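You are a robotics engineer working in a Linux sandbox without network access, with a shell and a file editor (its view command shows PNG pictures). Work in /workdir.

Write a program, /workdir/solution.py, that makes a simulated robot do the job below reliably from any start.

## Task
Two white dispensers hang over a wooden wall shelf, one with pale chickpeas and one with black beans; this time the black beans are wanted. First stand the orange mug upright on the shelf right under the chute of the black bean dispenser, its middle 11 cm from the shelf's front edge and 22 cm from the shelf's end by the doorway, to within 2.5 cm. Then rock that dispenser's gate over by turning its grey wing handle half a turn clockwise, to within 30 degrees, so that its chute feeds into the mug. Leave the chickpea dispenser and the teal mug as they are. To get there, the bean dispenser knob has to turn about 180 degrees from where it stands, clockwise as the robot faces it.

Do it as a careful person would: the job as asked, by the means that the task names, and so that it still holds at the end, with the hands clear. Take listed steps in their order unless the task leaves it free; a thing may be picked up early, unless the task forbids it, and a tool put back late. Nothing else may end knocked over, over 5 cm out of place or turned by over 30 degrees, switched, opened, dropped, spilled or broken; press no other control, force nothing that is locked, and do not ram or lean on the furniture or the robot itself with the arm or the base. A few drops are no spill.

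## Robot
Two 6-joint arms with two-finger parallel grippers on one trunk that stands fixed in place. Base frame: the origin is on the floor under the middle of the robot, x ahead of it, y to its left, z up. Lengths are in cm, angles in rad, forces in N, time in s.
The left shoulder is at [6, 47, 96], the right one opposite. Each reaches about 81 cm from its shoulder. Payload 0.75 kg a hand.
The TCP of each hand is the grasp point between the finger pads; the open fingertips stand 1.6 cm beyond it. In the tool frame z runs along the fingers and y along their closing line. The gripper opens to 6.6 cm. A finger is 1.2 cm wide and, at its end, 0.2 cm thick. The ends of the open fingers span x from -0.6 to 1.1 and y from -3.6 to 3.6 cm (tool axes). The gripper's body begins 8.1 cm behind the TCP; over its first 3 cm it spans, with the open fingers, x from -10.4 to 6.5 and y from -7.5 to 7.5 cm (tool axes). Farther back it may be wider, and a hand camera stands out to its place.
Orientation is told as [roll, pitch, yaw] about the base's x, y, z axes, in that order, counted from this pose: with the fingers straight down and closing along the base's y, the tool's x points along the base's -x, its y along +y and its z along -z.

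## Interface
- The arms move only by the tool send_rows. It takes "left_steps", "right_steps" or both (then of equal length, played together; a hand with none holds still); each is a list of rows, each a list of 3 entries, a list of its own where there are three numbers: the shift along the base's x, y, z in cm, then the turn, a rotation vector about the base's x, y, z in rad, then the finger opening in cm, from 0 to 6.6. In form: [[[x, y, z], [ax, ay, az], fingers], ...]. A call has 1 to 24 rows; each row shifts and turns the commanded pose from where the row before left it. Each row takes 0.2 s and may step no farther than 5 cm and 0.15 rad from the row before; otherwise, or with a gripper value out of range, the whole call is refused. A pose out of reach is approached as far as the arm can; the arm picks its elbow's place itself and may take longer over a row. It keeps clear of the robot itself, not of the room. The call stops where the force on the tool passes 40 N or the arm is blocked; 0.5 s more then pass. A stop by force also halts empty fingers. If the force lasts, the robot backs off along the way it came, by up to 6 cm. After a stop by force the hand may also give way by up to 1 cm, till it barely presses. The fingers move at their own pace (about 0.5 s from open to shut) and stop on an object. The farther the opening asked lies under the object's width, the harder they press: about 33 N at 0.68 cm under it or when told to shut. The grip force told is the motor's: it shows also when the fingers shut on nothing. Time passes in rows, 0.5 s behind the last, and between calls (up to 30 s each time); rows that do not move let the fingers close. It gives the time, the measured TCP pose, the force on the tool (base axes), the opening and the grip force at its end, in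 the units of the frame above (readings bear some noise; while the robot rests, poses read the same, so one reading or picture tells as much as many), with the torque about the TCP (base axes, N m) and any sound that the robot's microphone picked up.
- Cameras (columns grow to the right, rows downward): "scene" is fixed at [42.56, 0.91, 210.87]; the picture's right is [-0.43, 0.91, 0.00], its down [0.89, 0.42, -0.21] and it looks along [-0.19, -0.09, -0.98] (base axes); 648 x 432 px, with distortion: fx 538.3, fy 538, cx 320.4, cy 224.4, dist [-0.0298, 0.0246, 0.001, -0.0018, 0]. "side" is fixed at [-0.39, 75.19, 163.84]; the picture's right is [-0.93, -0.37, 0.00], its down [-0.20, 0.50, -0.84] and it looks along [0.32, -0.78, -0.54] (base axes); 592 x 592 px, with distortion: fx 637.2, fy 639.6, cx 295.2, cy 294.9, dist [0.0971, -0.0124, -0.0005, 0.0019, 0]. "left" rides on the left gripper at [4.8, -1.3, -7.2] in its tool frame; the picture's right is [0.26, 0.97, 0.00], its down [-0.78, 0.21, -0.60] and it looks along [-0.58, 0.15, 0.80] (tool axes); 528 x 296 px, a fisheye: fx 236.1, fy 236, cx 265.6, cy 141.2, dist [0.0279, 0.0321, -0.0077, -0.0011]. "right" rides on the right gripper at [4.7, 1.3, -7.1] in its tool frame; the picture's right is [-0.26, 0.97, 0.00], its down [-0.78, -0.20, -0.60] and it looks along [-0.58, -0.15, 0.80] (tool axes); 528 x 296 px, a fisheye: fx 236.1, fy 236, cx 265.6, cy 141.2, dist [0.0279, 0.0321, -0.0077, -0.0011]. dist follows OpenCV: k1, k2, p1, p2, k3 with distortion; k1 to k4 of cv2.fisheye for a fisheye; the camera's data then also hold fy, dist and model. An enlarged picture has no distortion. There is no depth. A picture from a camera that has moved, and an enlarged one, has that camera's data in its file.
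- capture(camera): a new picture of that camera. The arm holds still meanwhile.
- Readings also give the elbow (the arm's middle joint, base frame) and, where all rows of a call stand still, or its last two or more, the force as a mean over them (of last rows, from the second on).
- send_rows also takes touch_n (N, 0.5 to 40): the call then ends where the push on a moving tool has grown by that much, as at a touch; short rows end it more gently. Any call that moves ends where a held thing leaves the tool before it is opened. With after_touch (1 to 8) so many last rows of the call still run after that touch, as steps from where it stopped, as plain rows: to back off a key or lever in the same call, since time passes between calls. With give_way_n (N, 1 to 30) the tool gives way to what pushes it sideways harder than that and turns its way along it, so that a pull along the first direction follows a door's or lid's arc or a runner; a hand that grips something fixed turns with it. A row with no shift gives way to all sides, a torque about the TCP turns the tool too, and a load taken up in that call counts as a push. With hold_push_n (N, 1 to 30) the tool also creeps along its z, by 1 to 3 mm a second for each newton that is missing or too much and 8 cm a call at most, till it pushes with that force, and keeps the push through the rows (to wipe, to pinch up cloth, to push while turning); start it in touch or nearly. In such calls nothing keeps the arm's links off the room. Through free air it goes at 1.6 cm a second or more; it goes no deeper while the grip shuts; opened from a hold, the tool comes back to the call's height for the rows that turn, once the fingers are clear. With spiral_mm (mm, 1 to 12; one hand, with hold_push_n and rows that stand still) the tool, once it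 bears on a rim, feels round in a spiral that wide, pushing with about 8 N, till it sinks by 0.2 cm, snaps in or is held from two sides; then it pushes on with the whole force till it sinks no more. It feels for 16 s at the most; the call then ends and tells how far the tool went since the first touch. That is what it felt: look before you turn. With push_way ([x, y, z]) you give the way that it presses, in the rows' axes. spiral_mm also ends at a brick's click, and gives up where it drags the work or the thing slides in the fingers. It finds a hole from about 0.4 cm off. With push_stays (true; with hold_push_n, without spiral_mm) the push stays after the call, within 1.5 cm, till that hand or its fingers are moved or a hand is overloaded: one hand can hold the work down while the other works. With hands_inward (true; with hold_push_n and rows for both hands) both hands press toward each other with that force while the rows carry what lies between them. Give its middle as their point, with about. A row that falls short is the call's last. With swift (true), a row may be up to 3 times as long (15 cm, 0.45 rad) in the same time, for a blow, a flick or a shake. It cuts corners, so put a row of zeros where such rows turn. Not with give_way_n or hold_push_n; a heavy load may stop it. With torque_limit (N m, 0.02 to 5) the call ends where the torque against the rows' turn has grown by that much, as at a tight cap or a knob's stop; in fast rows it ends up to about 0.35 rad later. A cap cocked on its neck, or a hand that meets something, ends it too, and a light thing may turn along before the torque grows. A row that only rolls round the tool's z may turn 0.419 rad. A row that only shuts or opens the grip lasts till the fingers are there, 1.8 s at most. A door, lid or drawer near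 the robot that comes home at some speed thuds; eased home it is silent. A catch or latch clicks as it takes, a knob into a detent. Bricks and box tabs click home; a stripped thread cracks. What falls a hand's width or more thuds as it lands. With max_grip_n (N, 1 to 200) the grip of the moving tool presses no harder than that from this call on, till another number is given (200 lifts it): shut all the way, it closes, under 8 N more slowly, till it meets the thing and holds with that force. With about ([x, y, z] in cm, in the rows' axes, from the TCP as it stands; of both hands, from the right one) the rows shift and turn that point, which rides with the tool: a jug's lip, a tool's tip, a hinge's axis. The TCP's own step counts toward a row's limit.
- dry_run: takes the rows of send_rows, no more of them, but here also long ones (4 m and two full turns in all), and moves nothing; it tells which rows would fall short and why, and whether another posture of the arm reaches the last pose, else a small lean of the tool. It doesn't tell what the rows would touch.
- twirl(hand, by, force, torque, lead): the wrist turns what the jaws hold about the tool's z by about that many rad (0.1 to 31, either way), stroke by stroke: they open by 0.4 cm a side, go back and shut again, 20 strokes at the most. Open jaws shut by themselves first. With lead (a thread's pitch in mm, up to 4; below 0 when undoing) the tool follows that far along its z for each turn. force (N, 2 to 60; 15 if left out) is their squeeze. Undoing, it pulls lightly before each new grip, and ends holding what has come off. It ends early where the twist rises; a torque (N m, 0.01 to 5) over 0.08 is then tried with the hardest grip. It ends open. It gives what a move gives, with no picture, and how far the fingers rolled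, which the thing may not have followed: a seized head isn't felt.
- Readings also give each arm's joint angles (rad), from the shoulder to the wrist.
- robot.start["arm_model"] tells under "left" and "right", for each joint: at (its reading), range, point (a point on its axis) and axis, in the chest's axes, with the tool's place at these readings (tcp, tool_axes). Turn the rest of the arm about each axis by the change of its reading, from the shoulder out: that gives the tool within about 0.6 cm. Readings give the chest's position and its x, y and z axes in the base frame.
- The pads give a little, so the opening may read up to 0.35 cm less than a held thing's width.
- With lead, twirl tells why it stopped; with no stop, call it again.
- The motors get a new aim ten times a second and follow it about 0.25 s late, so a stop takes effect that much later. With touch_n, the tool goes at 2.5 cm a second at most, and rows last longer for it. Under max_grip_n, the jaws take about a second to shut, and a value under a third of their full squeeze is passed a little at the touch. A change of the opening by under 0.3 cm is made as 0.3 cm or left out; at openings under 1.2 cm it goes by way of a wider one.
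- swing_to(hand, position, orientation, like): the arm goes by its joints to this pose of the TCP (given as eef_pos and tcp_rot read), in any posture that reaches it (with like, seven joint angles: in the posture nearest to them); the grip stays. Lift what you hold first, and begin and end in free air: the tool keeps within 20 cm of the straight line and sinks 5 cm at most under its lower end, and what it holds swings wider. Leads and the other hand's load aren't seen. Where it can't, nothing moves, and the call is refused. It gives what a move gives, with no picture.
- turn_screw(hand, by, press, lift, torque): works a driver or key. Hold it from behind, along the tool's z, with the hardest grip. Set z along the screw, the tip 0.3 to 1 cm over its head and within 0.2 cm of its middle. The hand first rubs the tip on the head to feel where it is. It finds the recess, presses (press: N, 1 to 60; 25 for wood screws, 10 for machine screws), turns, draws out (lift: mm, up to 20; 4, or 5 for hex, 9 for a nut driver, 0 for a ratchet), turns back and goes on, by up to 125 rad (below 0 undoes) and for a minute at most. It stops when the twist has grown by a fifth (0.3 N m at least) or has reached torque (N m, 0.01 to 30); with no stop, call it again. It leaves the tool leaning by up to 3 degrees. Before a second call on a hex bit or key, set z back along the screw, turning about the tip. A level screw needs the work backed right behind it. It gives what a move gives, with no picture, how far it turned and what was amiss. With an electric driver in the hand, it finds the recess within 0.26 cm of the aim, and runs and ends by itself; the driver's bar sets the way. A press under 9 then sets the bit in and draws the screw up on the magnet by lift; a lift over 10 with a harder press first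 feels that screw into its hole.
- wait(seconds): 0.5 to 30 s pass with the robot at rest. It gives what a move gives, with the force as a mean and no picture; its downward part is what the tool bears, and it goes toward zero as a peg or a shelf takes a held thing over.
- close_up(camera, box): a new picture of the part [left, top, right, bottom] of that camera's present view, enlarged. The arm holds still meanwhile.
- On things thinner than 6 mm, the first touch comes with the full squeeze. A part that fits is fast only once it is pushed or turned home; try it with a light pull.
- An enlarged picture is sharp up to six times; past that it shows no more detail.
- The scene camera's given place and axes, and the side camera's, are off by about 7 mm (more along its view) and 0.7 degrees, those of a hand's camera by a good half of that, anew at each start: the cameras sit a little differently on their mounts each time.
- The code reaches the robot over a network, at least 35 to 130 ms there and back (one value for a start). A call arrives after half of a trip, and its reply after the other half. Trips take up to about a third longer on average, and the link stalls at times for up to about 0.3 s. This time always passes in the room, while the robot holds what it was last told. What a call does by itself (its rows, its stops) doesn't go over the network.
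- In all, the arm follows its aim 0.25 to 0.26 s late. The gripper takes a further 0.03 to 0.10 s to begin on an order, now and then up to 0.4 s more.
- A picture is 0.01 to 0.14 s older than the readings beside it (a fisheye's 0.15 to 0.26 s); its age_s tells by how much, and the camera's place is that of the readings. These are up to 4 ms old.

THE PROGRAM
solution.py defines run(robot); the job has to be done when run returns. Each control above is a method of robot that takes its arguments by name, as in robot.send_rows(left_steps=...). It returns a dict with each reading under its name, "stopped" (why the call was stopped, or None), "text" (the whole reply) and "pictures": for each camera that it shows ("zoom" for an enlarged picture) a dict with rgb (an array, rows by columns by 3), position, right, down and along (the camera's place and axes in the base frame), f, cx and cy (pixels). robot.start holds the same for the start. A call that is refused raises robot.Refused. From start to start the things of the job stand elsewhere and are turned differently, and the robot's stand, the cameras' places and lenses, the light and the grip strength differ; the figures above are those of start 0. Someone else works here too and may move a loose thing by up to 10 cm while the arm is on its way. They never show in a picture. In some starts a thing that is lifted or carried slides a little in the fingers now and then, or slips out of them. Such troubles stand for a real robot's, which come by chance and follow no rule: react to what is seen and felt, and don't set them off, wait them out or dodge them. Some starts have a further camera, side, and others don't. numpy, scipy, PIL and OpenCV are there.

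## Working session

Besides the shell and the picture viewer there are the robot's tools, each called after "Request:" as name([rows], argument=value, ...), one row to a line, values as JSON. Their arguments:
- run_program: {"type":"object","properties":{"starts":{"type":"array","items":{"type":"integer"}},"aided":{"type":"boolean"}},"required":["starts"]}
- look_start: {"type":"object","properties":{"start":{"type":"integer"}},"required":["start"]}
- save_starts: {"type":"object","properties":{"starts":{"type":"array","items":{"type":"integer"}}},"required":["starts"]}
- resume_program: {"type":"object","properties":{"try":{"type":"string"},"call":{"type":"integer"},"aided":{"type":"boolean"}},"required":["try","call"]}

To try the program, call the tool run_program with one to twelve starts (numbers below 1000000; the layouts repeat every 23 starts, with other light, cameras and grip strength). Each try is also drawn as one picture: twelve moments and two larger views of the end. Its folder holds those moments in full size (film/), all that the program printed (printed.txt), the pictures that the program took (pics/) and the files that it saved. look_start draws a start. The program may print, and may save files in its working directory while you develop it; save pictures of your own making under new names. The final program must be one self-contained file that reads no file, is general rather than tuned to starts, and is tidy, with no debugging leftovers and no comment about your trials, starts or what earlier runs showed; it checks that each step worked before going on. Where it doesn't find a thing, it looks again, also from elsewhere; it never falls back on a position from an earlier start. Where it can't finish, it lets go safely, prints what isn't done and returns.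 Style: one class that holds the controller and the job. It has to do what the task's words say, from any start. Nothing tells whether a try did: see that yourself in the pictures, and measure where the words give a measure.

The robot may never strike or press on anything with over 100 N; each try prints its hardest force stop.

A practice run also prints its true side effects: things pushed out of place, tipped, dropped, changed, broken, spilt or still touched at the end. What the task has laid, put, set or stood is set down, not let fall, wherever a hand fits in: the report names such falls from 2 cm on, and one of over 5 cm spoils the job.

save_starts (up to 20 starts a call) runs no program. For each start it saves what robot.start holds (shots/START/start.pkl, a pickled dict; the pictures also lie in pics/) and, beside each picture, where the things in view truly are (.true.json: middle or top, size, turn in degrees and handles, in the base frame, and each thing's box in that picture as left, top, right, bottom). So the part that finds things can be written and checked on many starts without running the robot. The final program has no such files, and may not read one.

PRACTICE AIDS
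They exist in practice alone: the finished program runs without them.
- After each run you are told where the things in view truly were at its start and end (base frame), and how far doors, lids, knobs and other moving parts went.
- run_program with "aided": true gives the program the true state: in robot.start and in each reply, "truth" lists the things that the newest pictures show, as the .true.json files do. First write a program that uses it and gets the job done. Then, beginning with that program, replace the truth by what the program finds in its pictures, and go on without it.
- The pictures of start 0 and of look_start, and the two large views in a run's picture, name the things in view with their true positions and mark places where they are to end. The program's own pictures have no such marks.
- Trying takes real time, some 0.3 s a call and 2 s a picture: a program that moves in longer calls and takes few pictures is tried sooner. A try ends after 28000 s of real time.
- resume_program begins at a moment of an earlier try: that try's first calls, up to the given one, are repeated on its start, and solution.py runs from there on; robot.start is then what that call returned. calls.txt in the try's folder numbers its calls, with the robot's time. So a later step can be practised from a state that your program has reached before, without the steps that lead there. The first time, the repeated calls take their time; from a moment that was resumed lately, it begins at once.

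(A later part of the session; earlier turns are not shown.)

```bash
cd /workdir && ls && cat mk.sh && wc -l main.py dev.py && sed -n 1,330p main.py
```

```text
dev.py
e7.py
ev.py
lib.py
main.py
mk.sh
old
pics
runs
shots
solution.py
src
start0
t8.py
v
#!/bin/sh
cd /workdir; cat main.py dev.py > solution.py
 1103 main.py
   76 dev.py
 1179 total
"""Stands the orange mug under the black bean dispenser, then turns that dispenser's wing handle.

The arms' readings are centimetres and degrees off, so each picture is fitted with a model of the
shelf, the mugs and the fingers. One estimate holds their places together with the errors of the
cameras and the arms. The mug is brought to the chute in as many grips as the tight room demands.

Lengths are in cm. Poses are 4 x 4 matrices, most of them in the shelf's frame: its origin is on the
shelf under the bean chute, x points into the wall, y to the left and z up.
"""
import itertools
from collections import Counter, namedtuple
from contextlib import suppress
from functools import lru_cache
from types import SimpleNamespace

import cv2
import numpy as np
from numpy.linalg import inv, norm
from scipy.ndimage import map_coordinates
from scipy.spatial.transform import Rotation

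X, Y, Z = np.eye(3)
DOWN = np.diag([-1.0, 1.0, -1.0])                # the tool's axes with the fingers straight down

# The arms
SIDE = {'right': 1, 'left': -1}
UPPER_ARM, FOREARM, HAND, CRANK = 30.594, 30.0, 20.0, 0.1964
FLANGE = np.array([Z, Y, -X])
LOW = np.array([-3.05, -1.81, 0.33, -3.05, -1.83, -3.05])
HIGH = np.array([3.05, 1.22, 3.1, 3.05, 2.19, 3.05])
OPEN = 6.6

# The job
MUGS = ('orange', 'teal')
SHELF_HEIGHT = 96.0
SPACING = 30.0                                   # from the bean dispenser to the chickpea dispenser
GOAL = 0.3 * X
BULGE = 1.9                                      # how far its handle draws a mug's middle off its axis
WING = np.array([-7.6, 0, 20.5])                 # where the wing handle is gripped, on its axis
LIFT = 1.5                                       # the mug is carried this high
ROOM = 3.0                                       # clearance that counts as safe for the hand
FRONT = -6.0                                     # a mug this far forward still stands well on the shelf
STEP = np.radians(15)                            # the planner's unit of angle
TURN_ENOUGH = np.radians(165)
ROUNDS = 20

# What is estimated, with its spread before any picture. The shelf: position and yaw. A mug: x, y and
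# its handle's direction. A camera: shift and turn on its mount. An arm: the joints' offsets and the
# tool's shift. Sway: the part of the tool's error that changes with the posture.
FIXED_CAMERA = [0.5, 0.5, 0.8, 0.01, 0.01, 0.01]
HAND_CAMERA = [0.3, 0.3, 0.45, 0.006, 0.006, 0.006]
ARM = [0.02, 0.015, 0.018, 0.035, 0.05, 0.04, 0.15, 0.15, 0.6]
SWAY = [0.25, 0.3, 0.15, 0.011, 0.011, 0.008]
PRIOR = dict(shelf=[2.5, 2.5, 0.3, 0.07], orange=[1.2, 1.2, 0.2], teal=[1.2, 1.2, 0.2],
             scene=FIXED_CAMERA, side=FIXED_CAMERA, left=HAND_CAMERA, right=HAND_CAMERA,
             left_arm=ARM, right_arm=ARM, left_sway=SWAY, right_sway=SWAY)
SLOT = {name: slice(end - len(PRIOR[name]), end)
        for name, end in zip(PRIOR, itertools.accumulate(map(len, PRIOR.values())))}

WHITE, DARK, WOOD, ORANGE, TEAL = range(5)
COLOUR = {'orange': ORANGE, 'teal': TEAL}
Part = namedtuple('Part', 'colour cloud fitted')     # a convex piece; if not fitted, it only hides others
Edges = namedtuple('Edges', 'pixels normals colour slope depth first')

# Ways to hold the mug. The gripped point lies `bearing` steps round the mug from the hand's azimuth, and
# the fingers stop `short` of it. A stage is one grip and carry; start and end are (x, y, hand's azimuth).
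Hold = namedtuple('Hold', 'by_handle bearing radius height pitch roll short opening risk')
Stage = namedtuple('Stage', 'cost hand branch hold start end')
HOLDS = [Hold(False, bearing, 4.3, height, np.radians(pitch), roll, 0, 3.4, 0.1)
         for bearing in (6, -6)
         for pitch, height, roll in ((45, 8.2, np.pi), (30, 8.0, np.pi), (15, 7.8, np.pi), (20, 7.8, 0))]
HOLDS += [Hold(True, 12 + skew, 7.5, 4.7, np.radians(pitch), roll, 0.07 * abs(skew),
               max(2.6, 4.2 - 0.4 * abs(skew)), 0.012 * skew ** 2 + 0.1 * (roll == 0))
          for skew in range(-6, 7)
          for pitch, roll in ((55, np.pi), (70, np.pi), (62, 0), (80, 0))]


# ---------------------------------------------------------------- Poses

def unit(vectors):
    return vectors / np.maximum(norm(vectors, axis=-1, keepdims=True), 1e-9)


def wrapped(angle):
    return (angle + np.pi) % (2 * np.pi) - np.pi


def heading(angle):
    return np.stack([np.cos(angle), np.sin(angle), np.zeros_like(angle)], -1)


def grid(*axes):
    return np.array(np.meshgrid(*axes, indexing='ij'), float).reshape(len(axes), -1).T


def spin(axis, angle):
    cross, angle = np.cross(np.eye(3), axis), np.asarray(angle)[..., None, None]
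    return np.eye(3) + np.sin(angle) * cross + (1 - np.cos(angle)) * cross @ cross


def rigid(rotation=np.eye(3), position=(0, 0, 0)):
    pose = np.zeros(np.broadcast_shapes(np.shape(rotation)[:-2], np.shape(position)[:-1]) + (4, 4))
    pose[..., :3, :3], pose[..., :3, 3], pose[..., 3, 3] = rotation, position, 1
    return pose


def nudge(six):
    """The pose of a shift and a rotation vector."""
    return rigid(cv2.Rodrigues(six[3:])[0], six[:3])


def difference(start, end):
    """The shift and the rotation vector that lead from one pose to another."""
    return (end - start)[:3, 3], Rotation.from_matrix(end[:3, :3] @ start[:3, :3].T).as_rotvec()


def apply(pose, points):
    offset = pose[:3, 3] if pose.ndim == 2 else pose[..., None, :3, 3]
    return points @ np.swapaxes(pose[..., :3, :3], -1, -2) + offset


def aim(position, azimuth, pitch, roll):
    """A tool pose. Pitch 0 points the fingers down; at roll 0 the camera is underneath, at pi on top."""
    return rigid(spin(Z, azimuth) @ spin(Y, -pitch) @ DOWN @ spin(Z, roll), position)


def drawn_back(pose, distance):
    return pose @ rigid(position=-np.multiply.outer(distance, Z))


def holding(hold, spot, azimuth):
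    """The tool's pose for this hold on a mug whose foot is at the spot."""
    point = spot + hold.radius * heading(azimuth + hold.bearing * STEP) + hold.height * Z
    return drawn_back(aim(point, azimuth, hold.pitch, hold.roll), hold.short)


def about_wing(angle):
    """The motion that turns the wing handle clockwise by the angle."""
    return rigid(position=WING) @ rigid(spin(X, angle)) @ rigid(position=-WING)


# ---------------------------------------------------------------- Kinematics, in the base frame

def shoulder(hand):
    return np.array([6, -47 * SIDE[hand], 96])


def joints_of(reading, hand):
    """The six joint angles that move."""
    return np.delete(reading[hand + '_joint angles'], 2)


def forward(hand, joints):
    """The elbow, the wrist and the tool's pose."""
    side = SIDE[hand]
    q = np.moveaxis(joints * [side, 1, 1, side, 1, side], -1, 0)
    waist = spin(Z, q[0])
    forearm = waist @ spin(Y, q[1] + q[2] - np.pi / 2)
    elbow = shoulder(hand) + UPPER_ARM * (waist @ spin(Y, q[1] + CRANK))[..., 2]
    wrist = elbow + FOREARM * forearm[..., 0]
    axes = forearm @ spin(X, q[3]) @ spin(Y, q[4]) @ spin(X, q[5]) @ FLANGE
    return elbow, wrist, rigid(axes, wrist + HAND * axes[..., 2])


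def tool_pose(hand, joints):
    return forward(hand, joints)[2]


def inverse(hand, pose):
    """The joint angles for a tool pose, once for each of the wrist's two branches."""
    side = SIDE[hand]
    reach = pose[..., :3, 3] - HAND * pose[..., :3, 2] - shoulder(hand)
    span = norm(reach, axis=-1)
    waist, rise = np.arctan2(reach[..., 1], reach[..., 0]), np.arcsin(reach[..., 2] / span)

    def corner(near, far):
        return np.arccos(np.clip((near ** 2 + span ** 2 - far ** 2) / (2 * near * span), -1, 1))

    upper, fore = rise + corner(UPPER_ARM, FOREARM), rise - corner(FOREARM, UPPER_ARM)
    m = spin(Y, fore) @ spin(Z, -waist) @ pose[..., :3, :3] @ FLANGE.T
    return np.array([np.stack([side * waist, np.pi / 2 - upper - CRANK, upper - fore + CRANK,
                               side * np.arctan2(k * m[..., 1, 0], -k * m[..., 2, 0]),
                               k * np.arccos(np.clip(m[..., 0, 0], -1, 1)),
                               side * np.arctan2(k * m[..., 0, 1], k * m[..., 0, 2])], -1) for k in (1, -1)])


def usable(joints, slack=0.1):
    """Whether a posture keeps away from the joints' limits and from a straight wrist."""
    return ((joints > LOW + slack) & (joints < HIGH - slack)).all(-1) & (np.abs(joints[..., 4]) > 0.15)


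# ---------------------------------------------------------------- Shapes

def rounded(core, radius):
    ball = unit(grid(*[range(-2, 3)] * 3)) if radius else np.zeros((1, 3))
    return (np.array(core, float)[:, None] + radius * np.unique(ball.round(6), axis=0)).reshape(-1, 3)


def block(x, y, z, edge=0):
    return rounded(grid(*[(low + edge, high - edge) for low, high in (x, y, z)]), edge)


def drum(*rings):
    """A body of revolution through rings of (radius, height)."""
    return np.vstack([radius * heading(np.radians(np.arange(0, 360, 10))) + z * Z for radius, z in rings])


@lru_cache
def shelf_parts():
    """The board and the cabinet below it, then each dispenser's plate, body, chute, disc, wing and filling."""
    parts = [Part(WOOD, block((-11.1, 8.85), (-22, 50), (-2, 0)), True),
             Part(WOOD, block((-24, 9), (-21, 45), (-90, -19)), False)]
    for y, filling in ((0, DARK), (SPACING, WOOD)):
        parts += [Part(colour, cloud + y * Y, fitted) for colour, cloud, fitted in (
            (WHITE, block((7.85, 9), (-5.95, 5.95), (17.95, 45.8), 0.5), True),
            (WHITE, block((-4.5, 8.1), (-4.04, 4.04), (16.95, 24.1), 1.3), True),
            (WHITE, drum((2.0, 14.5), (2.1, 17)), True),
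            (DARK, drum((2.4, -4.5), (2.4, -5.15))[:, ::-1] + 20.5 * Z, True),
            (DARK, block((-7.9, -5), (-0.55, 0.55), (17.75, 23.25), 0.35), False),
            (filling, drum((2.5, 24.3), (5.6, 28), (5.6, 30)), False))]
    return parts


@lru_cache
def mug_parts(mug):
    """The body, then the pieces of the handle, which points along x."""
    bend = np.radians([0, 30, 60, 90])
    arc = 1.7 * np.c_[np.sin(bend), 0 * bend, 1 - np.cos(bend)]
    line = [(4.3, 0, 2.13), *(arc + [5.8, 0, 2.13]), *(arc[::-1] * [1, 1, -1] + [5.8, 0, 7.05]), (4.3, 0, 7.05)]
    clouds = [drum((4.05, 0), (4.35, 0.4), (4.52, 8.5))] + [rounded(ends, 0.66) for ends in zip(line, line[1:])]
    return [Part(COLOUR[mug], cloud, True) for cloud in clouds]


def finger_parts(opening):
    """The tips and the roots of both fingers, in the tool's frame."""
    knuckle = grid([-1.43, 1.62], [0.39, 1.82], [-2])
    tip = np.vstack([grid([-0.09, 0.81], [0.02, 0.28], [1.68]), knuckle])
    root = np.vstack([knuckle, block((-2.2, 2.6), (0.6, 4.2), (-7, -4.3))])
    return [Part(DARK, (cloud + opening / 2 * Y) * [1, side, 1], fitted)
            for cloud, fitted in ((tip, True), (root, False)) for side in (1, -1)]


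def hand_balls(opening):
    """Centres and radii of balls that stand for the fingers, the gripper, its camera and the wrist."""
    y, across = opening / 2, np.linspace(-7.8, 7.8, 7)
    points = np.vstack([grid([-0.35, 0.85], [-y - 0.2, y + 0.2], [1.6]), grid([-1.5, 1.8], [-y - 1.7, y + 1.7], [-2]),
                        grid([-2.9, 0, 2.9], [-y - 3.2, 0, y + 3.2], [-5.6]),
                        grid([-1.8, 1.8], across, [-8]), grid([-2.8, 2.8], across, [-10.4]),
                        *(grid([x], [-2.1, 2.1], [z])
                          for x, z in ((-6.3, -11.5), (-10.3, -9.9), (-11.4, -12.5), (-7.2, -14.5)))])
    balls = np.array([(5.3, 1.4, -8.7, 1.3), (5.3, -1.4, -8.7, 1.3),
                      (0, 0, -13, 3.6), (0, 0, -16.5, 4), (0, 0, -20, 4)])
    return np.vstack([points, balls[:, :3]]), np.r_[np.zeros(len(points)), balls[:, 3]]


def to_box(points, *sides):
    beyond = np.abs(points - np.mean(sides, 1)) - np.ptp(sides, 1) / 2
    return norm(np.maximum(beyond, 0), axis=-1) + np.minimum(beyond.max(-1), 0)


def to_drum(points, centre, radius, heights):
    off_axis = np.hypot(points[..., 0] - centre[0], points[..., 1] - centre[1])
    return to_box(np.stack([off_axis, points[..., 2]], -1), (-radius, radius), heights)


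def to_furniture(points):
    """Distance to the shelf, the cabinet, the wall, the door frame and the dispensers."""
    nearer = points - np.where(points[..., 1:2] > SPACING / 2, SPACING * Y, 0)
    return np.min([to_box(points, (-11.1, 9), (-22, 50), (-2, 0)), to_box(points, (-28, 9), (-21, 45), (-90, -19)),
                   to_box(points, (8.8, 25), (-40, 200), (-90, 200)), to_box(points, (6, 25), (-41, -31), (-90, 200)),
                   to_box(nearer, (-3.5, 8), (-3, 3), (18, 23.1)) - 1, to_box(nearer, (7.8, 9), (-6, 6), (18, 46)),
                   to_box(nearer, (-7.9, -4.5), (-0.6, 0.6), (17.7, 23.3)),
                   to_box(nearer, (-5.2, -4.5), (-2, 2), (18.5, 22.5)),
                   to_drum(nearer, (0, 0), 2.1, (14.5, 18)), to_drum(nearer, (0.4, 0), 6.3, (26, 45))], 0)


def tightness(room):
    """The planner's cost of passing with this much room to spare."""
    return np.where(room > 0.5, 0.6 * np.maximum(ROOM - room, 0) ** 2, np.inf)


def landmarks():
    """Colours, and pairs of points about the shelf of which the first shows more of that colour."""
    pairs = []
    for y, side in itertools.product((0, SPACING), (-1, 1)):
        pairs += [(WHITE, (8, y + 4 * side, z), (9, y + 9 * side, z)) for z in (32, 38, 44)]
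        pairs += [(WHITE, (8, y + 3 * side, 44), (9, y + 3 * side, 52))]
    for x, y in ((0, 0), (2.5, 0), (-2.5, 0), (0, 2.5), (0, -2.5)):
        beans, chickpeas = (x, y, 27.5), (x, SPACING + y, 27.5)
        pairs += [(DARK, beans, other) for other in (chickpeas, (9, 4 * y + 5 * x, 50), (-7, y - 12, 0))]
        pairs += [(WOOD, chickpeas, (9, 15 + y, 27.5))]
    pairs += [(WOOD, (x, y, 0), (9, y, 9)) for x in (-8, 3) for y in (-18, -10, 8, 15, 22, 40, 46)]
    pairs += [(WOOD, (x, y, 0), (x, beyond, 0)) for x in (-8, -2, 4) for y, beyond in ((-19, -26), (47, 54))]
    colours, inner, outer = zip(*pairs)
    return np.array(colours), np.array([inner, outer], float)


# ---------------------------------------------------------------- Pictures

def make_view(name, picture, reading):
    """A picture with one map for each colour. A hand camera's pose is kept in the tool's frame."""
    axes = Rotation.from_matrix(np.array([picture[key] for key in ('right', 'down', 'along')], float).T)
    red, green, blue = cv2.split(cv2.GaussianBlur(picture['rgb'].astype(np.float32), (0, 0), 0.6))
    light, redness = np.log((red + green + blue) / 3 + 20) / 0.22, (red - green) / (red + green + 15)
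    maps = (light, -light, (red - blue) / (red + blue + 20) / 0.1,
            1.5 * np.tanh((redness - 0.26) / 0.15), 1.5 * np.tanh((-redness - 0.12) / 0.2))
    view = SimpleNamespace(name=name, picture=picture, pose=rigid(axes.as_matrix(), picture['position']),
                           maps=np.array([cv2.GaussianBlur(one, (0, 0), 0.8) for one in maps]),
                           hidden=np.zeros(red.shape, bool))
    if name in SIDE:
        view.joints, view.opening = joints_of(reading, name), reading[name + '_grip_width']
        view.pose = inv(tool_pose(name, view.joints)) @ view.pose
    return view


def project(view, points):
    """The pixels of points in the camera's frame."""
    picture, (x, y, z) = view.picture, np.moveaxis(points, -1, 0)
    k = picture.get('dist')
    if picture.get('model') == 'fisheye':
        angle = np.arctan2(np.hypot(x, y), z)
        s = np.minimum(angle, 1.5) ** 2
        scale = angle * (1 + s * (k[0] + s * (k[1] + s * (k[2] + s * k[3])))) / np.maximum(np.hypot(x, y), 1e-9)
        x, y = x * scale, y * scale
    else:
        x, y = x / np.maximum(z, 1), y / np.maximum(z, 1)
        if k is not None:
            s = np.minimum(x * x + y * y, 1)
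            scale = 1 + s * (k[0] + s * (k[1] + s * k[4]))
            x, y = (x * scale + 2 * k[2] * x * y + k[3] * (s + 2 * x * x),
```

```bash
cd /workdir && sed -n 330,700p main.py
```

```text
            x, y = (x * scale + 2 * k[2] * x * y + k[3] * (s + 2 * x * x),
                    y * scale + 2 * k[3] * x * y + k[2] * (s + 2 * y * y))
    return np.stack([picture['f'] * x + picture['cx'], picture.get('fy', picture['f']) * y + picture['cy']], -1)


def sample(view, colour, pixels, smooth=False):
    """How much of the colour the pixels show; NaN where they can't be seen."""
    height, width = view.hidden.shape
    column, row = np.moveaxis(np.rint(pixels).astype(int), -1, 0)
    inside = (column >= 0) & (column < width) & (row >= 0) & (row < height)
    column, row = column.clip(0, width - 1), row.clip(0, height - 1)
    if smooth:
        value = map_coordinates(view.maps, [colour + 0 * row, pixels[..., 1], pixels[..., 0]], order=1, mode='nearest')
    else:
        value = view.maps[colour, row, column]
    return np.where(inside & ~view.hidden[row, column], value, np.nan)


def tinted(view, mug, points):
    """Up to 1 where points in the camera's frame show the mug's colour, down to -1 where not, 0 where unseen."""
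    return np.nan_to_num(np.tanh(2 * sample(view, COLOUR[mug], project(view, points))))


def resample(points, ruler, spacing):
    """Points along a line, evenly spaced as measured on a second line."""
    length = np.r_[0, np.cumsum(norm(np.diff(ruler, axis=0), axis=1))]
    marks = np.linspace(0, length[-1], int(length[-1] / spacing) + 8)
    return np.stack([np.interp(marks, length, column) for column in points.T], -1)


def contour(view, cloud, pose):
    """The outline of a convex cloud: points on it, their pixels and the outward normals there."""
    eye = inv(pose)[:3, 3]
    ahead = unit(np.clip(eye, cloud.min(0), cloud.max(0)) - eye)
    if not ahead.any():
        return None
    across, rays = unit(np.cross(ahead, [0.48, 0.6, 0.64])), cloud - eye
    flat = rays @ np.array([across, np.cross(ahead, across)]).T / (rays @ ahead)[:, None]
    loop = cloud[cv2.convexHull(flat.astype(np.float32), returnPoints=False)[:, 0]]
    loop = np.vstack([loop, loop[:1]])
    dense = resample(loop, loop, 0.1)
    points = resample(dense, unit(dense - eye) * view.picture['f'], 3)[:-1]
    pixels = project(view, apply(pose, points))
    tangents = unit(np.roll(pixels, -1, 0) - np.roll(pixels, 1, 0))
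    return points, pixels, tangents[:, ::-1] * [1, -1]


def silhouette(view, parts, pose):
    """Which pixels the parts cover, with a small margin."""
    mask = np.zeros(view.hidden.shape, np.uint8)
    for line in filter(None, (contour(view, part.cloud, pose) for part in parts)):
        cv2.fillPoly(mask, [np.rint(line[1].clip(-4000, 4000)).astype(np.int32)], 1)
    return cv2.dilate(mask, np.ones((5, 5), np.uint8)) > 0


class BeanJob:
    """The estimate of the scene, the planner, the arm controller and the job itself.

    A step that goes wrong raises RuntimeError; the job then looks afresh and plans anew.
    """

    def __init__(self, robot):
        self.robot, self.reading = robot, robot.start
        self.rng = np.random.default_rng(0)
        self.covariance = np.diag(np.concatenate(list(PRIOR.values())) ** 2)
        self.state = np.zeros(len(self.covariance))
        self.placed, self.oriented = set(), set()    # mugs whose place, and whose handle, is known
        self.sightings = Counter()                   # surveys that have calibrated each arm
        self.failures = Counter()                    # of each hold
        self.hand, self.opening = None, OPEN         # the hand at work
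        self.turned = 0.0                            # of the wing handle
        self.home = {hand: joints_of(robot.start, hand) for hand in SIDE}
        self.fixed = [name for name in ('scene', 'side') if name in robot.start['pictures']]
        self.lens = {hand: self.masked(make_view(hand, robot.start['pictures'][hand], robot.start)) for hand in SIDE}

    # ------------------------------------------------------------ The estimate

    def reset(self, name, value, spread=None):
        slot = SLOT[name]
        self.state[slot] = value
        self.covariance[slot, :] = self.covariance[:, slot] = 0
        self.loosen(name, spread or PRIOR[name])

    def loosen(self, name, spread):
        self.covariance[SLOT[name], SLOT[name]] += np.diag(np.square(spread))

    @staticmethod
    def shelf_pose(state):
        *position, yaw = state[SLOT['shelf']]
        return rigid(spin(Z, yaw), position)

    @staticmethod
    def arm_errors(state, hand):
        """The joints' offsets and the tool's displacement."""
        arm = state[SLOT[hand + '_arm']]
        return arm[:6], rigid(position=arm[6:]) @ nudge(state[SLOT[hand + '_sway']])

    def mug(self, mug='orange'):
        """Where the mug's foot is and which way its handle points."""
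        x, y, yaw = self.state[SLOT[mug]]
        return np.array([x, y, 0]), yaw

    def tool(self, joints=None):
        """Where the working hand truly is, now or at these readings."""
        offsets, shift = self.arm_errors(self.state, self.hand)
        joints = self.joints() if joints is None else joints
        return inv(self.shelf_pose(self.state)) @ tool_pose(self.hand, joints + offsets) @ shift

    def postures(self, hand, pose):
        """The readings at which a hand truly has this pose."""
        offsets, shift = self.arm_errors(self.state, hand)
        return inverse(hand, self.shelf_pose(self.state) @ pose @ inv(shift)) - offsets

    def placings(self, state, view):
        """The pose of each thing in the camera's frame."""
        poses = {'base': np.eye(4), 'shelf': self.shelf_pose(state)}
        for mug in MUGS:
            x, y, yaw = state[SLOT[mug]]
            poses[mug] = poses['shelf'] @ rigid(spin(Z, yaw), (x, y, 0))
        camera = view.pose @ nudge(state[SLOT[view.name]])
        if view.name in SIDE:
            offsets, shift = self.arm_errors(state, view.name)
            poses['fingers'] = tool_pose(view.name, view.joints + offsets) @ shift
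            camera = poses['fingers'] @ camera
        to_camera = inv(camera)
        return {thing: to_camera @ pose for thing, pose in poses.items()}

    # ------------------------------------------------------------ Fitting the model to a picture

    def parts(self, thing, view):
        if thing in MUGS:
            return mug_parts(thing) if thing in self.oriented else mug_parts(thing)[:1]
        return shelf_parts() if thing == 'shelf' else finger_parts(view.opening)

    def outline(self, state, view, things):
        """For each part of the things, the points of its contour that should show as an edge, with their normals."""
        poses, drawn = self.placings(state, view), []
        for thing in things if 'fingers' in things else sorted({*things, *self.placed, 'shelf'}):
            for part in self.parts(thing, view):
                line = contour(view, part.cloud, poses[thing])
                if line:
                    backdrop = np.ptp(part.cloud[:, 1]) > SPACING
                    drawn.append(((backdrop, norm(apply(poses[thing], part.cloud.mean(0)))), thing, part, *line))
        drawn.sort(key=lambda item: item[0], reverse=True)
        pad = 80
        layers = np.zeros(np.add(view.hidden.shape, 2 * pad), np.uint8)
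        colours, corner = np.array([-1] + [item[2].colour for item in drawn]), np.array(layers.shape[::-1])
        for layer, (*_, pixels, _) in enumerate(drawn, 1):
            cv2.fillPoly(layers, [np.rint((pixels.clip(-4000, 4000) + pad) * 8).astype(np.int32)], layer, shift=3)
        for layer, (_, thing, part, points, pixels, normals) in enumerate(drawn, 1):
            if part.fitted and thing in things:
                column, row = np.rint(pixels + pad + np.multiply.outer([-1.5, 2, 4], normals)).astype(int).T
                inner, *outer = layers[row.clip(0, corner[1] - 1), column.clip(0, corner[0] - 1)].T
                keep = ((pixels + pad > 5) & (pixels + pad < corner - 5)).all(1)
                keep &= (inner >= layer) & (colours[inner] == part.colour)
                for behind in outer:
                    is_disc = thing == 'shelf' and part.colour == DARK
                    keep &= (behind < layer) & (colours[behind] == WHITE if is_disc else colours[behind] != part.colour)
                yield thing, part.colour, points[keep], normals[keep]

    def edges(self, state, view, things):
        """The things' edges in the picture, and how their pixels move with the state."""
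        names, colours, clouds, normals = zip(*self.outline(state, view, things))

        def seen_at(some_state):
            poses = self.placings(some_state, view)
            return np.vstack([apply(poses[name], cloud) for name, cloud in zip(names, clouds)])

        points, counts = seen_at(state), [len(cloud) for cloud in clouds]
        pixels = project(view, points)
        slope = np.zeros((*pixels.shape, len(state)))
        for name in SLOT:
            if name in ('shelf', *things) or name.startswith(view.name):
                for i in range(len(state))[SLOT[name]]:
                    slope[..., i] = (project(view, seen_at(state + 1e-4 * np.eye(len(state))[i])) - pixels) / 1e-4
        return Edges(pixels, np.vstack(normals), np.repeat(colours, counts), slope, norm(points, axis=1),
                     np.repeat(names, counts) == things[0])

    def search_edges(self, view, edges, root, offset, scale, first):
        """Sample states round an offset (in spreads; root turns it into a state) for the best contrast at the edges."""
        pick = self.rng.permutation(len(edges.pixels))[:250]
        pixels, normals, colour, slope = (field[pick] for field in edges[:4])
        _, sizes, ways = np.linalg.svd(np.einsum('mi,min->mn', normals, slope @ root), full_matrices=False)
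        ways = ways[:max(1, (sizes > 0.4 * len(pick) ** 0.5).sum())]
        slope, mean, spread = slope @ root @ ways.T, np.zeros(len(ways)), np.eye(len(ways)) * scale ** 2
        for count in (2000 if first else 400, 400, 400, 400):
            trials = np.vstack([mean, self.rng.multivariate_normal(mean, spread, count)])
            shift = np.einsum('mik,tk->tmi', slope, trials)
            reach = np.clip(0.3 * (shift * normals).sum(-1).std(0), 2, 8)[:, None] * normals
            contrast = np.tanh(sample(view, colour, pixels + shift - reach) - sample(view, colour, pixels + shift + reach))
            score = 60 * np.nansum(contrast, 1) / max(np.isfinite(contrast).sum(1).mean(), 20)
            best = trials[np.argsort(0.5 * np.square(offset + trials @ ways).sum(1) - score)[:30]]
            mean, spread = best[:10].mean(0), 1.3 * np.atleast_2d(np.cov(best.T)) + 1e-8 * np.eye(len(ways))
        return offset + mean @ ways

    @staticmethod
    def measure_edges(view, edges, reach):
        """For each edge point: how far off the picture's edge is, its weight, whether it is seen and whether it fits."""
        offsets = np.arange(-reach - 1.5, reach + 1.6, 0.5)
        pixels = edges.pixels[:, None] + offsets[:, None] * edges.normals[:, None]
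        profile = sample(view, edges.colour[:, None], pixels, smooth=True)
        seen = np.isfinite(profile).all(1)
        drop, offsets = np.nan_to_num(profile[:, :-6] - profile[:, 6:]), offsets[3:-3]
        peak = (drop * np.exp(-0.5 * (offsets / reach) ** 2)).argmax(1)
        height = drop[np.arange(len(peak)), peak]
        crest = np.maximum(drop - 0.6 * height[:, None], 0) * (np.abs(offsets - offsets[peak, None]) <= 2) + 1e-9
        miss, noise = crest @ offsets / crest.sum(1), np.hypot(0.7, 0.06 * view.picture['f'] / edges.depth)
        weight = seen * np.clip(height - 0.15, 0, 0.5) / 3 / (noise ** 2 + (2 * miss / reach) ** 2)
        return miss, weight, seen, seen & (height > 0.3) & (np.abs(miss) < 2 * noise)

    def study(self, view, *things):
        """Fit the things to a view. The estimate is updated only if the first of them fits well."""
        root, offset = np.linalg.cholesky(self.covariance), np.zeros(len(self.state))
        for scale in (1.2, 0.6, 0.3):
            edges = self.edges(self.state + root @ offset, view, things)
            if len(edges.pixels) < 12:
                return False
            offset = self.search_edges(view, edges, root, offset, scale, first=scale > 1)
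        for reach in (5, 4, 3, 3):
            edges = self.edges(self.state + root @ offset, view, things)
            miss, weight, seen, fits = self.measure_edges(view, edges, reach)
            rows = np.einsum('mi,min->mn', edges.normals, edges.slope) @ root
            gain = inv(np.eye(len(offset)) + rows.T * weight @ rows)
            offset = gain @ (rows.T * weight @ (miss + rows @ offset))
        if fits[edges.first].sum() < max(20, 0.55 * seen[edges.first].sum()):
            return False
        self.state, self.covariance = self.state + root @ offset, root @ gain @ root.T
        return True

    # ------------------------------------------------------------ Finding things

    def masked(self, view):
        """A hand camera's view without the fingers and the dark rim of the lens."""
        row, column = np.indices(view.hidden.shape)
        rim = np.hypot(column - view.picture['cx'], row - view.picture['cy']) > 0.495 * view.hidden.shape[1]
        view.hidden = rim | silhouette(view, finger_parts(view.opening), self.placings(self.state, view)['fingers'])
        return view

    def look(self, camera):
        """A fresh view. A hand camera is first let come to rest and is checked against its fingers."""
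        if camera in SIDE:
            self.order(self.robot.wait, seconds=0.5)
        self.order(self.robot.capture, camera=camera)
        view = make_view(camera, self.reading['pictures'][camera], self.reading)
        if camera in SIDE:
            self.loosen(camera + '_sway', 0.4 * np.array(SWAY))
            self.study(view, 'fingers')
            self.lens[camera] = self.masked(view)
        return view

    def close_ups(self):
        """Enlarged views of the shelf from the fixed cameras that have it in sight."""
        views = []
        for camera in self.fixed:
            whole = make_view(camera, self.robot.start['pictures'][camera], self.reading)
            corners = apply(self.placings(self.state, whole)['shelf'], block((-13, 9), (-18, 52), (0, 26)))
            pixels = project(whole, corners).clip(0, whole.hidden.shape[::-1]).astype(int)
            if np.ptp(pixels, axis=0).min() > 60:
                self.order(self.robot.close_up, camera=camera, box=[*pixels.min(0).tolist(), *pixels.max(0).tolist()])
                views.append(make_view(camera, self.reading['pictures']['zoom'], self.reading))
        return views

    def place_shelf(self, views):
        """Search the room for the shelf with its dispensers."""
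        colours, pairs = landmarks()
        spots = grid(np.arange(25, 85, 2), np.arange(-90, 60, 2), [SHELF_HEIGHT])
        yaws = np.radians(np.arange(-90, 91, 5))
        score = np.zeros((len(yaws), len(spots)))
        for view, (i, yaw) in itertools.product(views, enumerate(yaws)):
            points = apply(self.placings(self.state, view)['base'], (pairs @ spin(Z, yaw).T)[:, None] + spots[:, None])
            inner, outer = sample(view, colours, project(view, points))
            score[i] += np.nansum(np.tanh(inner - outer), 1)
        i, j = np.unravel_index(score.argmax(), score.shape)
        self.reset('shelf', [*spots[j], yaws[i]])
        return any([self.study(view, 'shelf') for view in views])

    def place_mug(self, mug, views):
        """Search the shelf for a patch of the mug's colour and size; keep the old estimate if there is none."""
        spots = grid(np.arange(-10, 5.1, 0.7), np.arange(-20, 48, 0.7), [4.25])
        score, around = np.zeros(len(spots)), np.radians(np.arange(0, 360, 20))[:, None, None]
        for view in views:
            pose = self.placings(self.state, view)['shelf']
            ray = unit(spots - inv(pose)[:3, 3])
            across = unit(np.cross(ray, Z))
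            up = np.cross(across, ray)
            up *= 4.25 * np.abs(up[:, 2:]) + 4.4 * np.abs(ray[:, 2:])
            ring = 4.4 * across * np.cos(around) + up * np.sin(around)
            for size, weight in ((0.3, 0.5), (0.6, 1), (0.85, 1), (1.3, -1)):
                score += weight * np.maximum(tinted(view, mug, apply(pose, spots + size * ring)), 0).mean(0)
        if score.max() < 0.4:
            return False
        before = self.state.copy(), self.covariance.copy(), set(self.oriented)
        self.reset(mug, [*spots[score.argmax(), :2], 0])
        self.oriented.discard(mug)
        if not any([self.study(view, mug) for view in views]):
            self.state, self.covariance, self.oriented = before
            return False
        self.placed.add(mug)
        return True

    def orient_mug(self, mug, views):
        """Look for the handle all round the mug. A known direction stands unless the views speak against it."""
        spot, yaw = self.mug(mug)
        yaws = yaw + np.radians(np.arange(0, 360, 6))
        line = np.array([part.cloud.mean(0) for part in mug_parts(mug)[1:]])
        points = apply(rigid(spin(Z, yaws), spot), resample(line, line, 1))
        score = np.zeros(len(yaws))
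        for view in views:
            poses = self.placings(self.state, view)
            hidden = silhouette(view, mug_parts(mug)[:1], poses[mug]) | silhouette(view, shelf_parts()[2:], poses['shelf'])
            tint = tinted(SimpleNamespace(**{**vars(view), 'hidden': view.hidden | hidden}), mug, apply(poses['shelf'], points))
            score += np.maximum(tint, 0.3 * tint).mean(1)
        score = (2 * score + np.roll(score, 1) + np.roll(score, -1)) / 4
        if mug in self.oriented and score[0] > max(score.max(), 0) - 0.2:
            return
        self.oriented.discard(mug)
        if score.max() > 0.2:
            self.oriented.add(mug)
            self.reset(mug, [*spot[:2], yaws[score.argmax()]], [0.8, 0.8, 0.15])
            for view in views:
                self.study(view, mug)

    def observe(self, mug, views):
        """Bring a mug's estimate up to date; tell whether the mug was seen and its handle is known."""
        self.loosen(mug, [0.3, 0.3, 0.04])
        if not (mug in self.placed and self.study(views[-1], mug, 'shelf')) and not self.place_mug(mug, views):
            return False
        self.orient_mug(mug, views)
        return mug in self.oriented

    def forget_mug(self):
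        self.placed.discard('orange')
        self.oriented.discard('orange')

    def in_sight(self, hand, poses, points):
        """The share of the points that a hand's camera would see from each of these poses."""
        view = self.lens[hand]
        return np.isfinite(sample(view, WHITE, project(view, apply(inv(poses @ view.pose), points)))).mean(-1)

    def mug_points(self):
        """Points that a good view of the orange mug takes in; all over the shelf while its place isn't known."""
        if 'orange' not in self.placed:
            return grid([-9, 4], np.arange(-15, 41, 5), [4])
        spot, yaw = self.mug()
        points = np.vstack([drum((5, 0), (5, 9))[::4], grid([8.4], [-1.2, 1.2], [2, 4.5, 7])])
        return apply(rigid(spin(Z, yaw), spot), points)

    # ------------------------------------------------------------ Clearances

    def distance(self, points, mugs=('teal',)):
        """Distance to the furniture and to these mugs, allowing for what isn't known of them."""
        gaps = [to_furniture(points)]
        for mug in mugs:
            spot, yaw = self.mug(mug)
            if mug in self.oriented:
                gaps += [to_drum(points, spot, 4.5, (0, 8.5)), to_drum(points, spot + 6.4 * heading(yaw), 1.8, (1.5, 7.7))]
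            elif mug in self.placed:
                gaps += [to_drum(points, spot, 8.2, (0, 8.5))]
            elif mug == 'orange':
                gaps += [to_box(points, (-14, 9), (-22, 50), (0, 8.5))]
        return np.min(gaps, 0)

    def hand_room(self, poses, opening, mugs=('teal',)):
        centres, radii = hand_balls(opening)
        return (self.distance(apply(poses, centres), mugs) - radii).min(-1)

    def mug_room(self, spots, yaws):
        return np.minimum(self.distance(spots + 7.2 * Z) - 4.5, self.distance(spots + 6.7 * heading(yaws) + 5 * Z) - 1.5)

    def arm_room(self, joints):
        """How clear the working arm is of the room and of the robot's trunk in these postures."""
```

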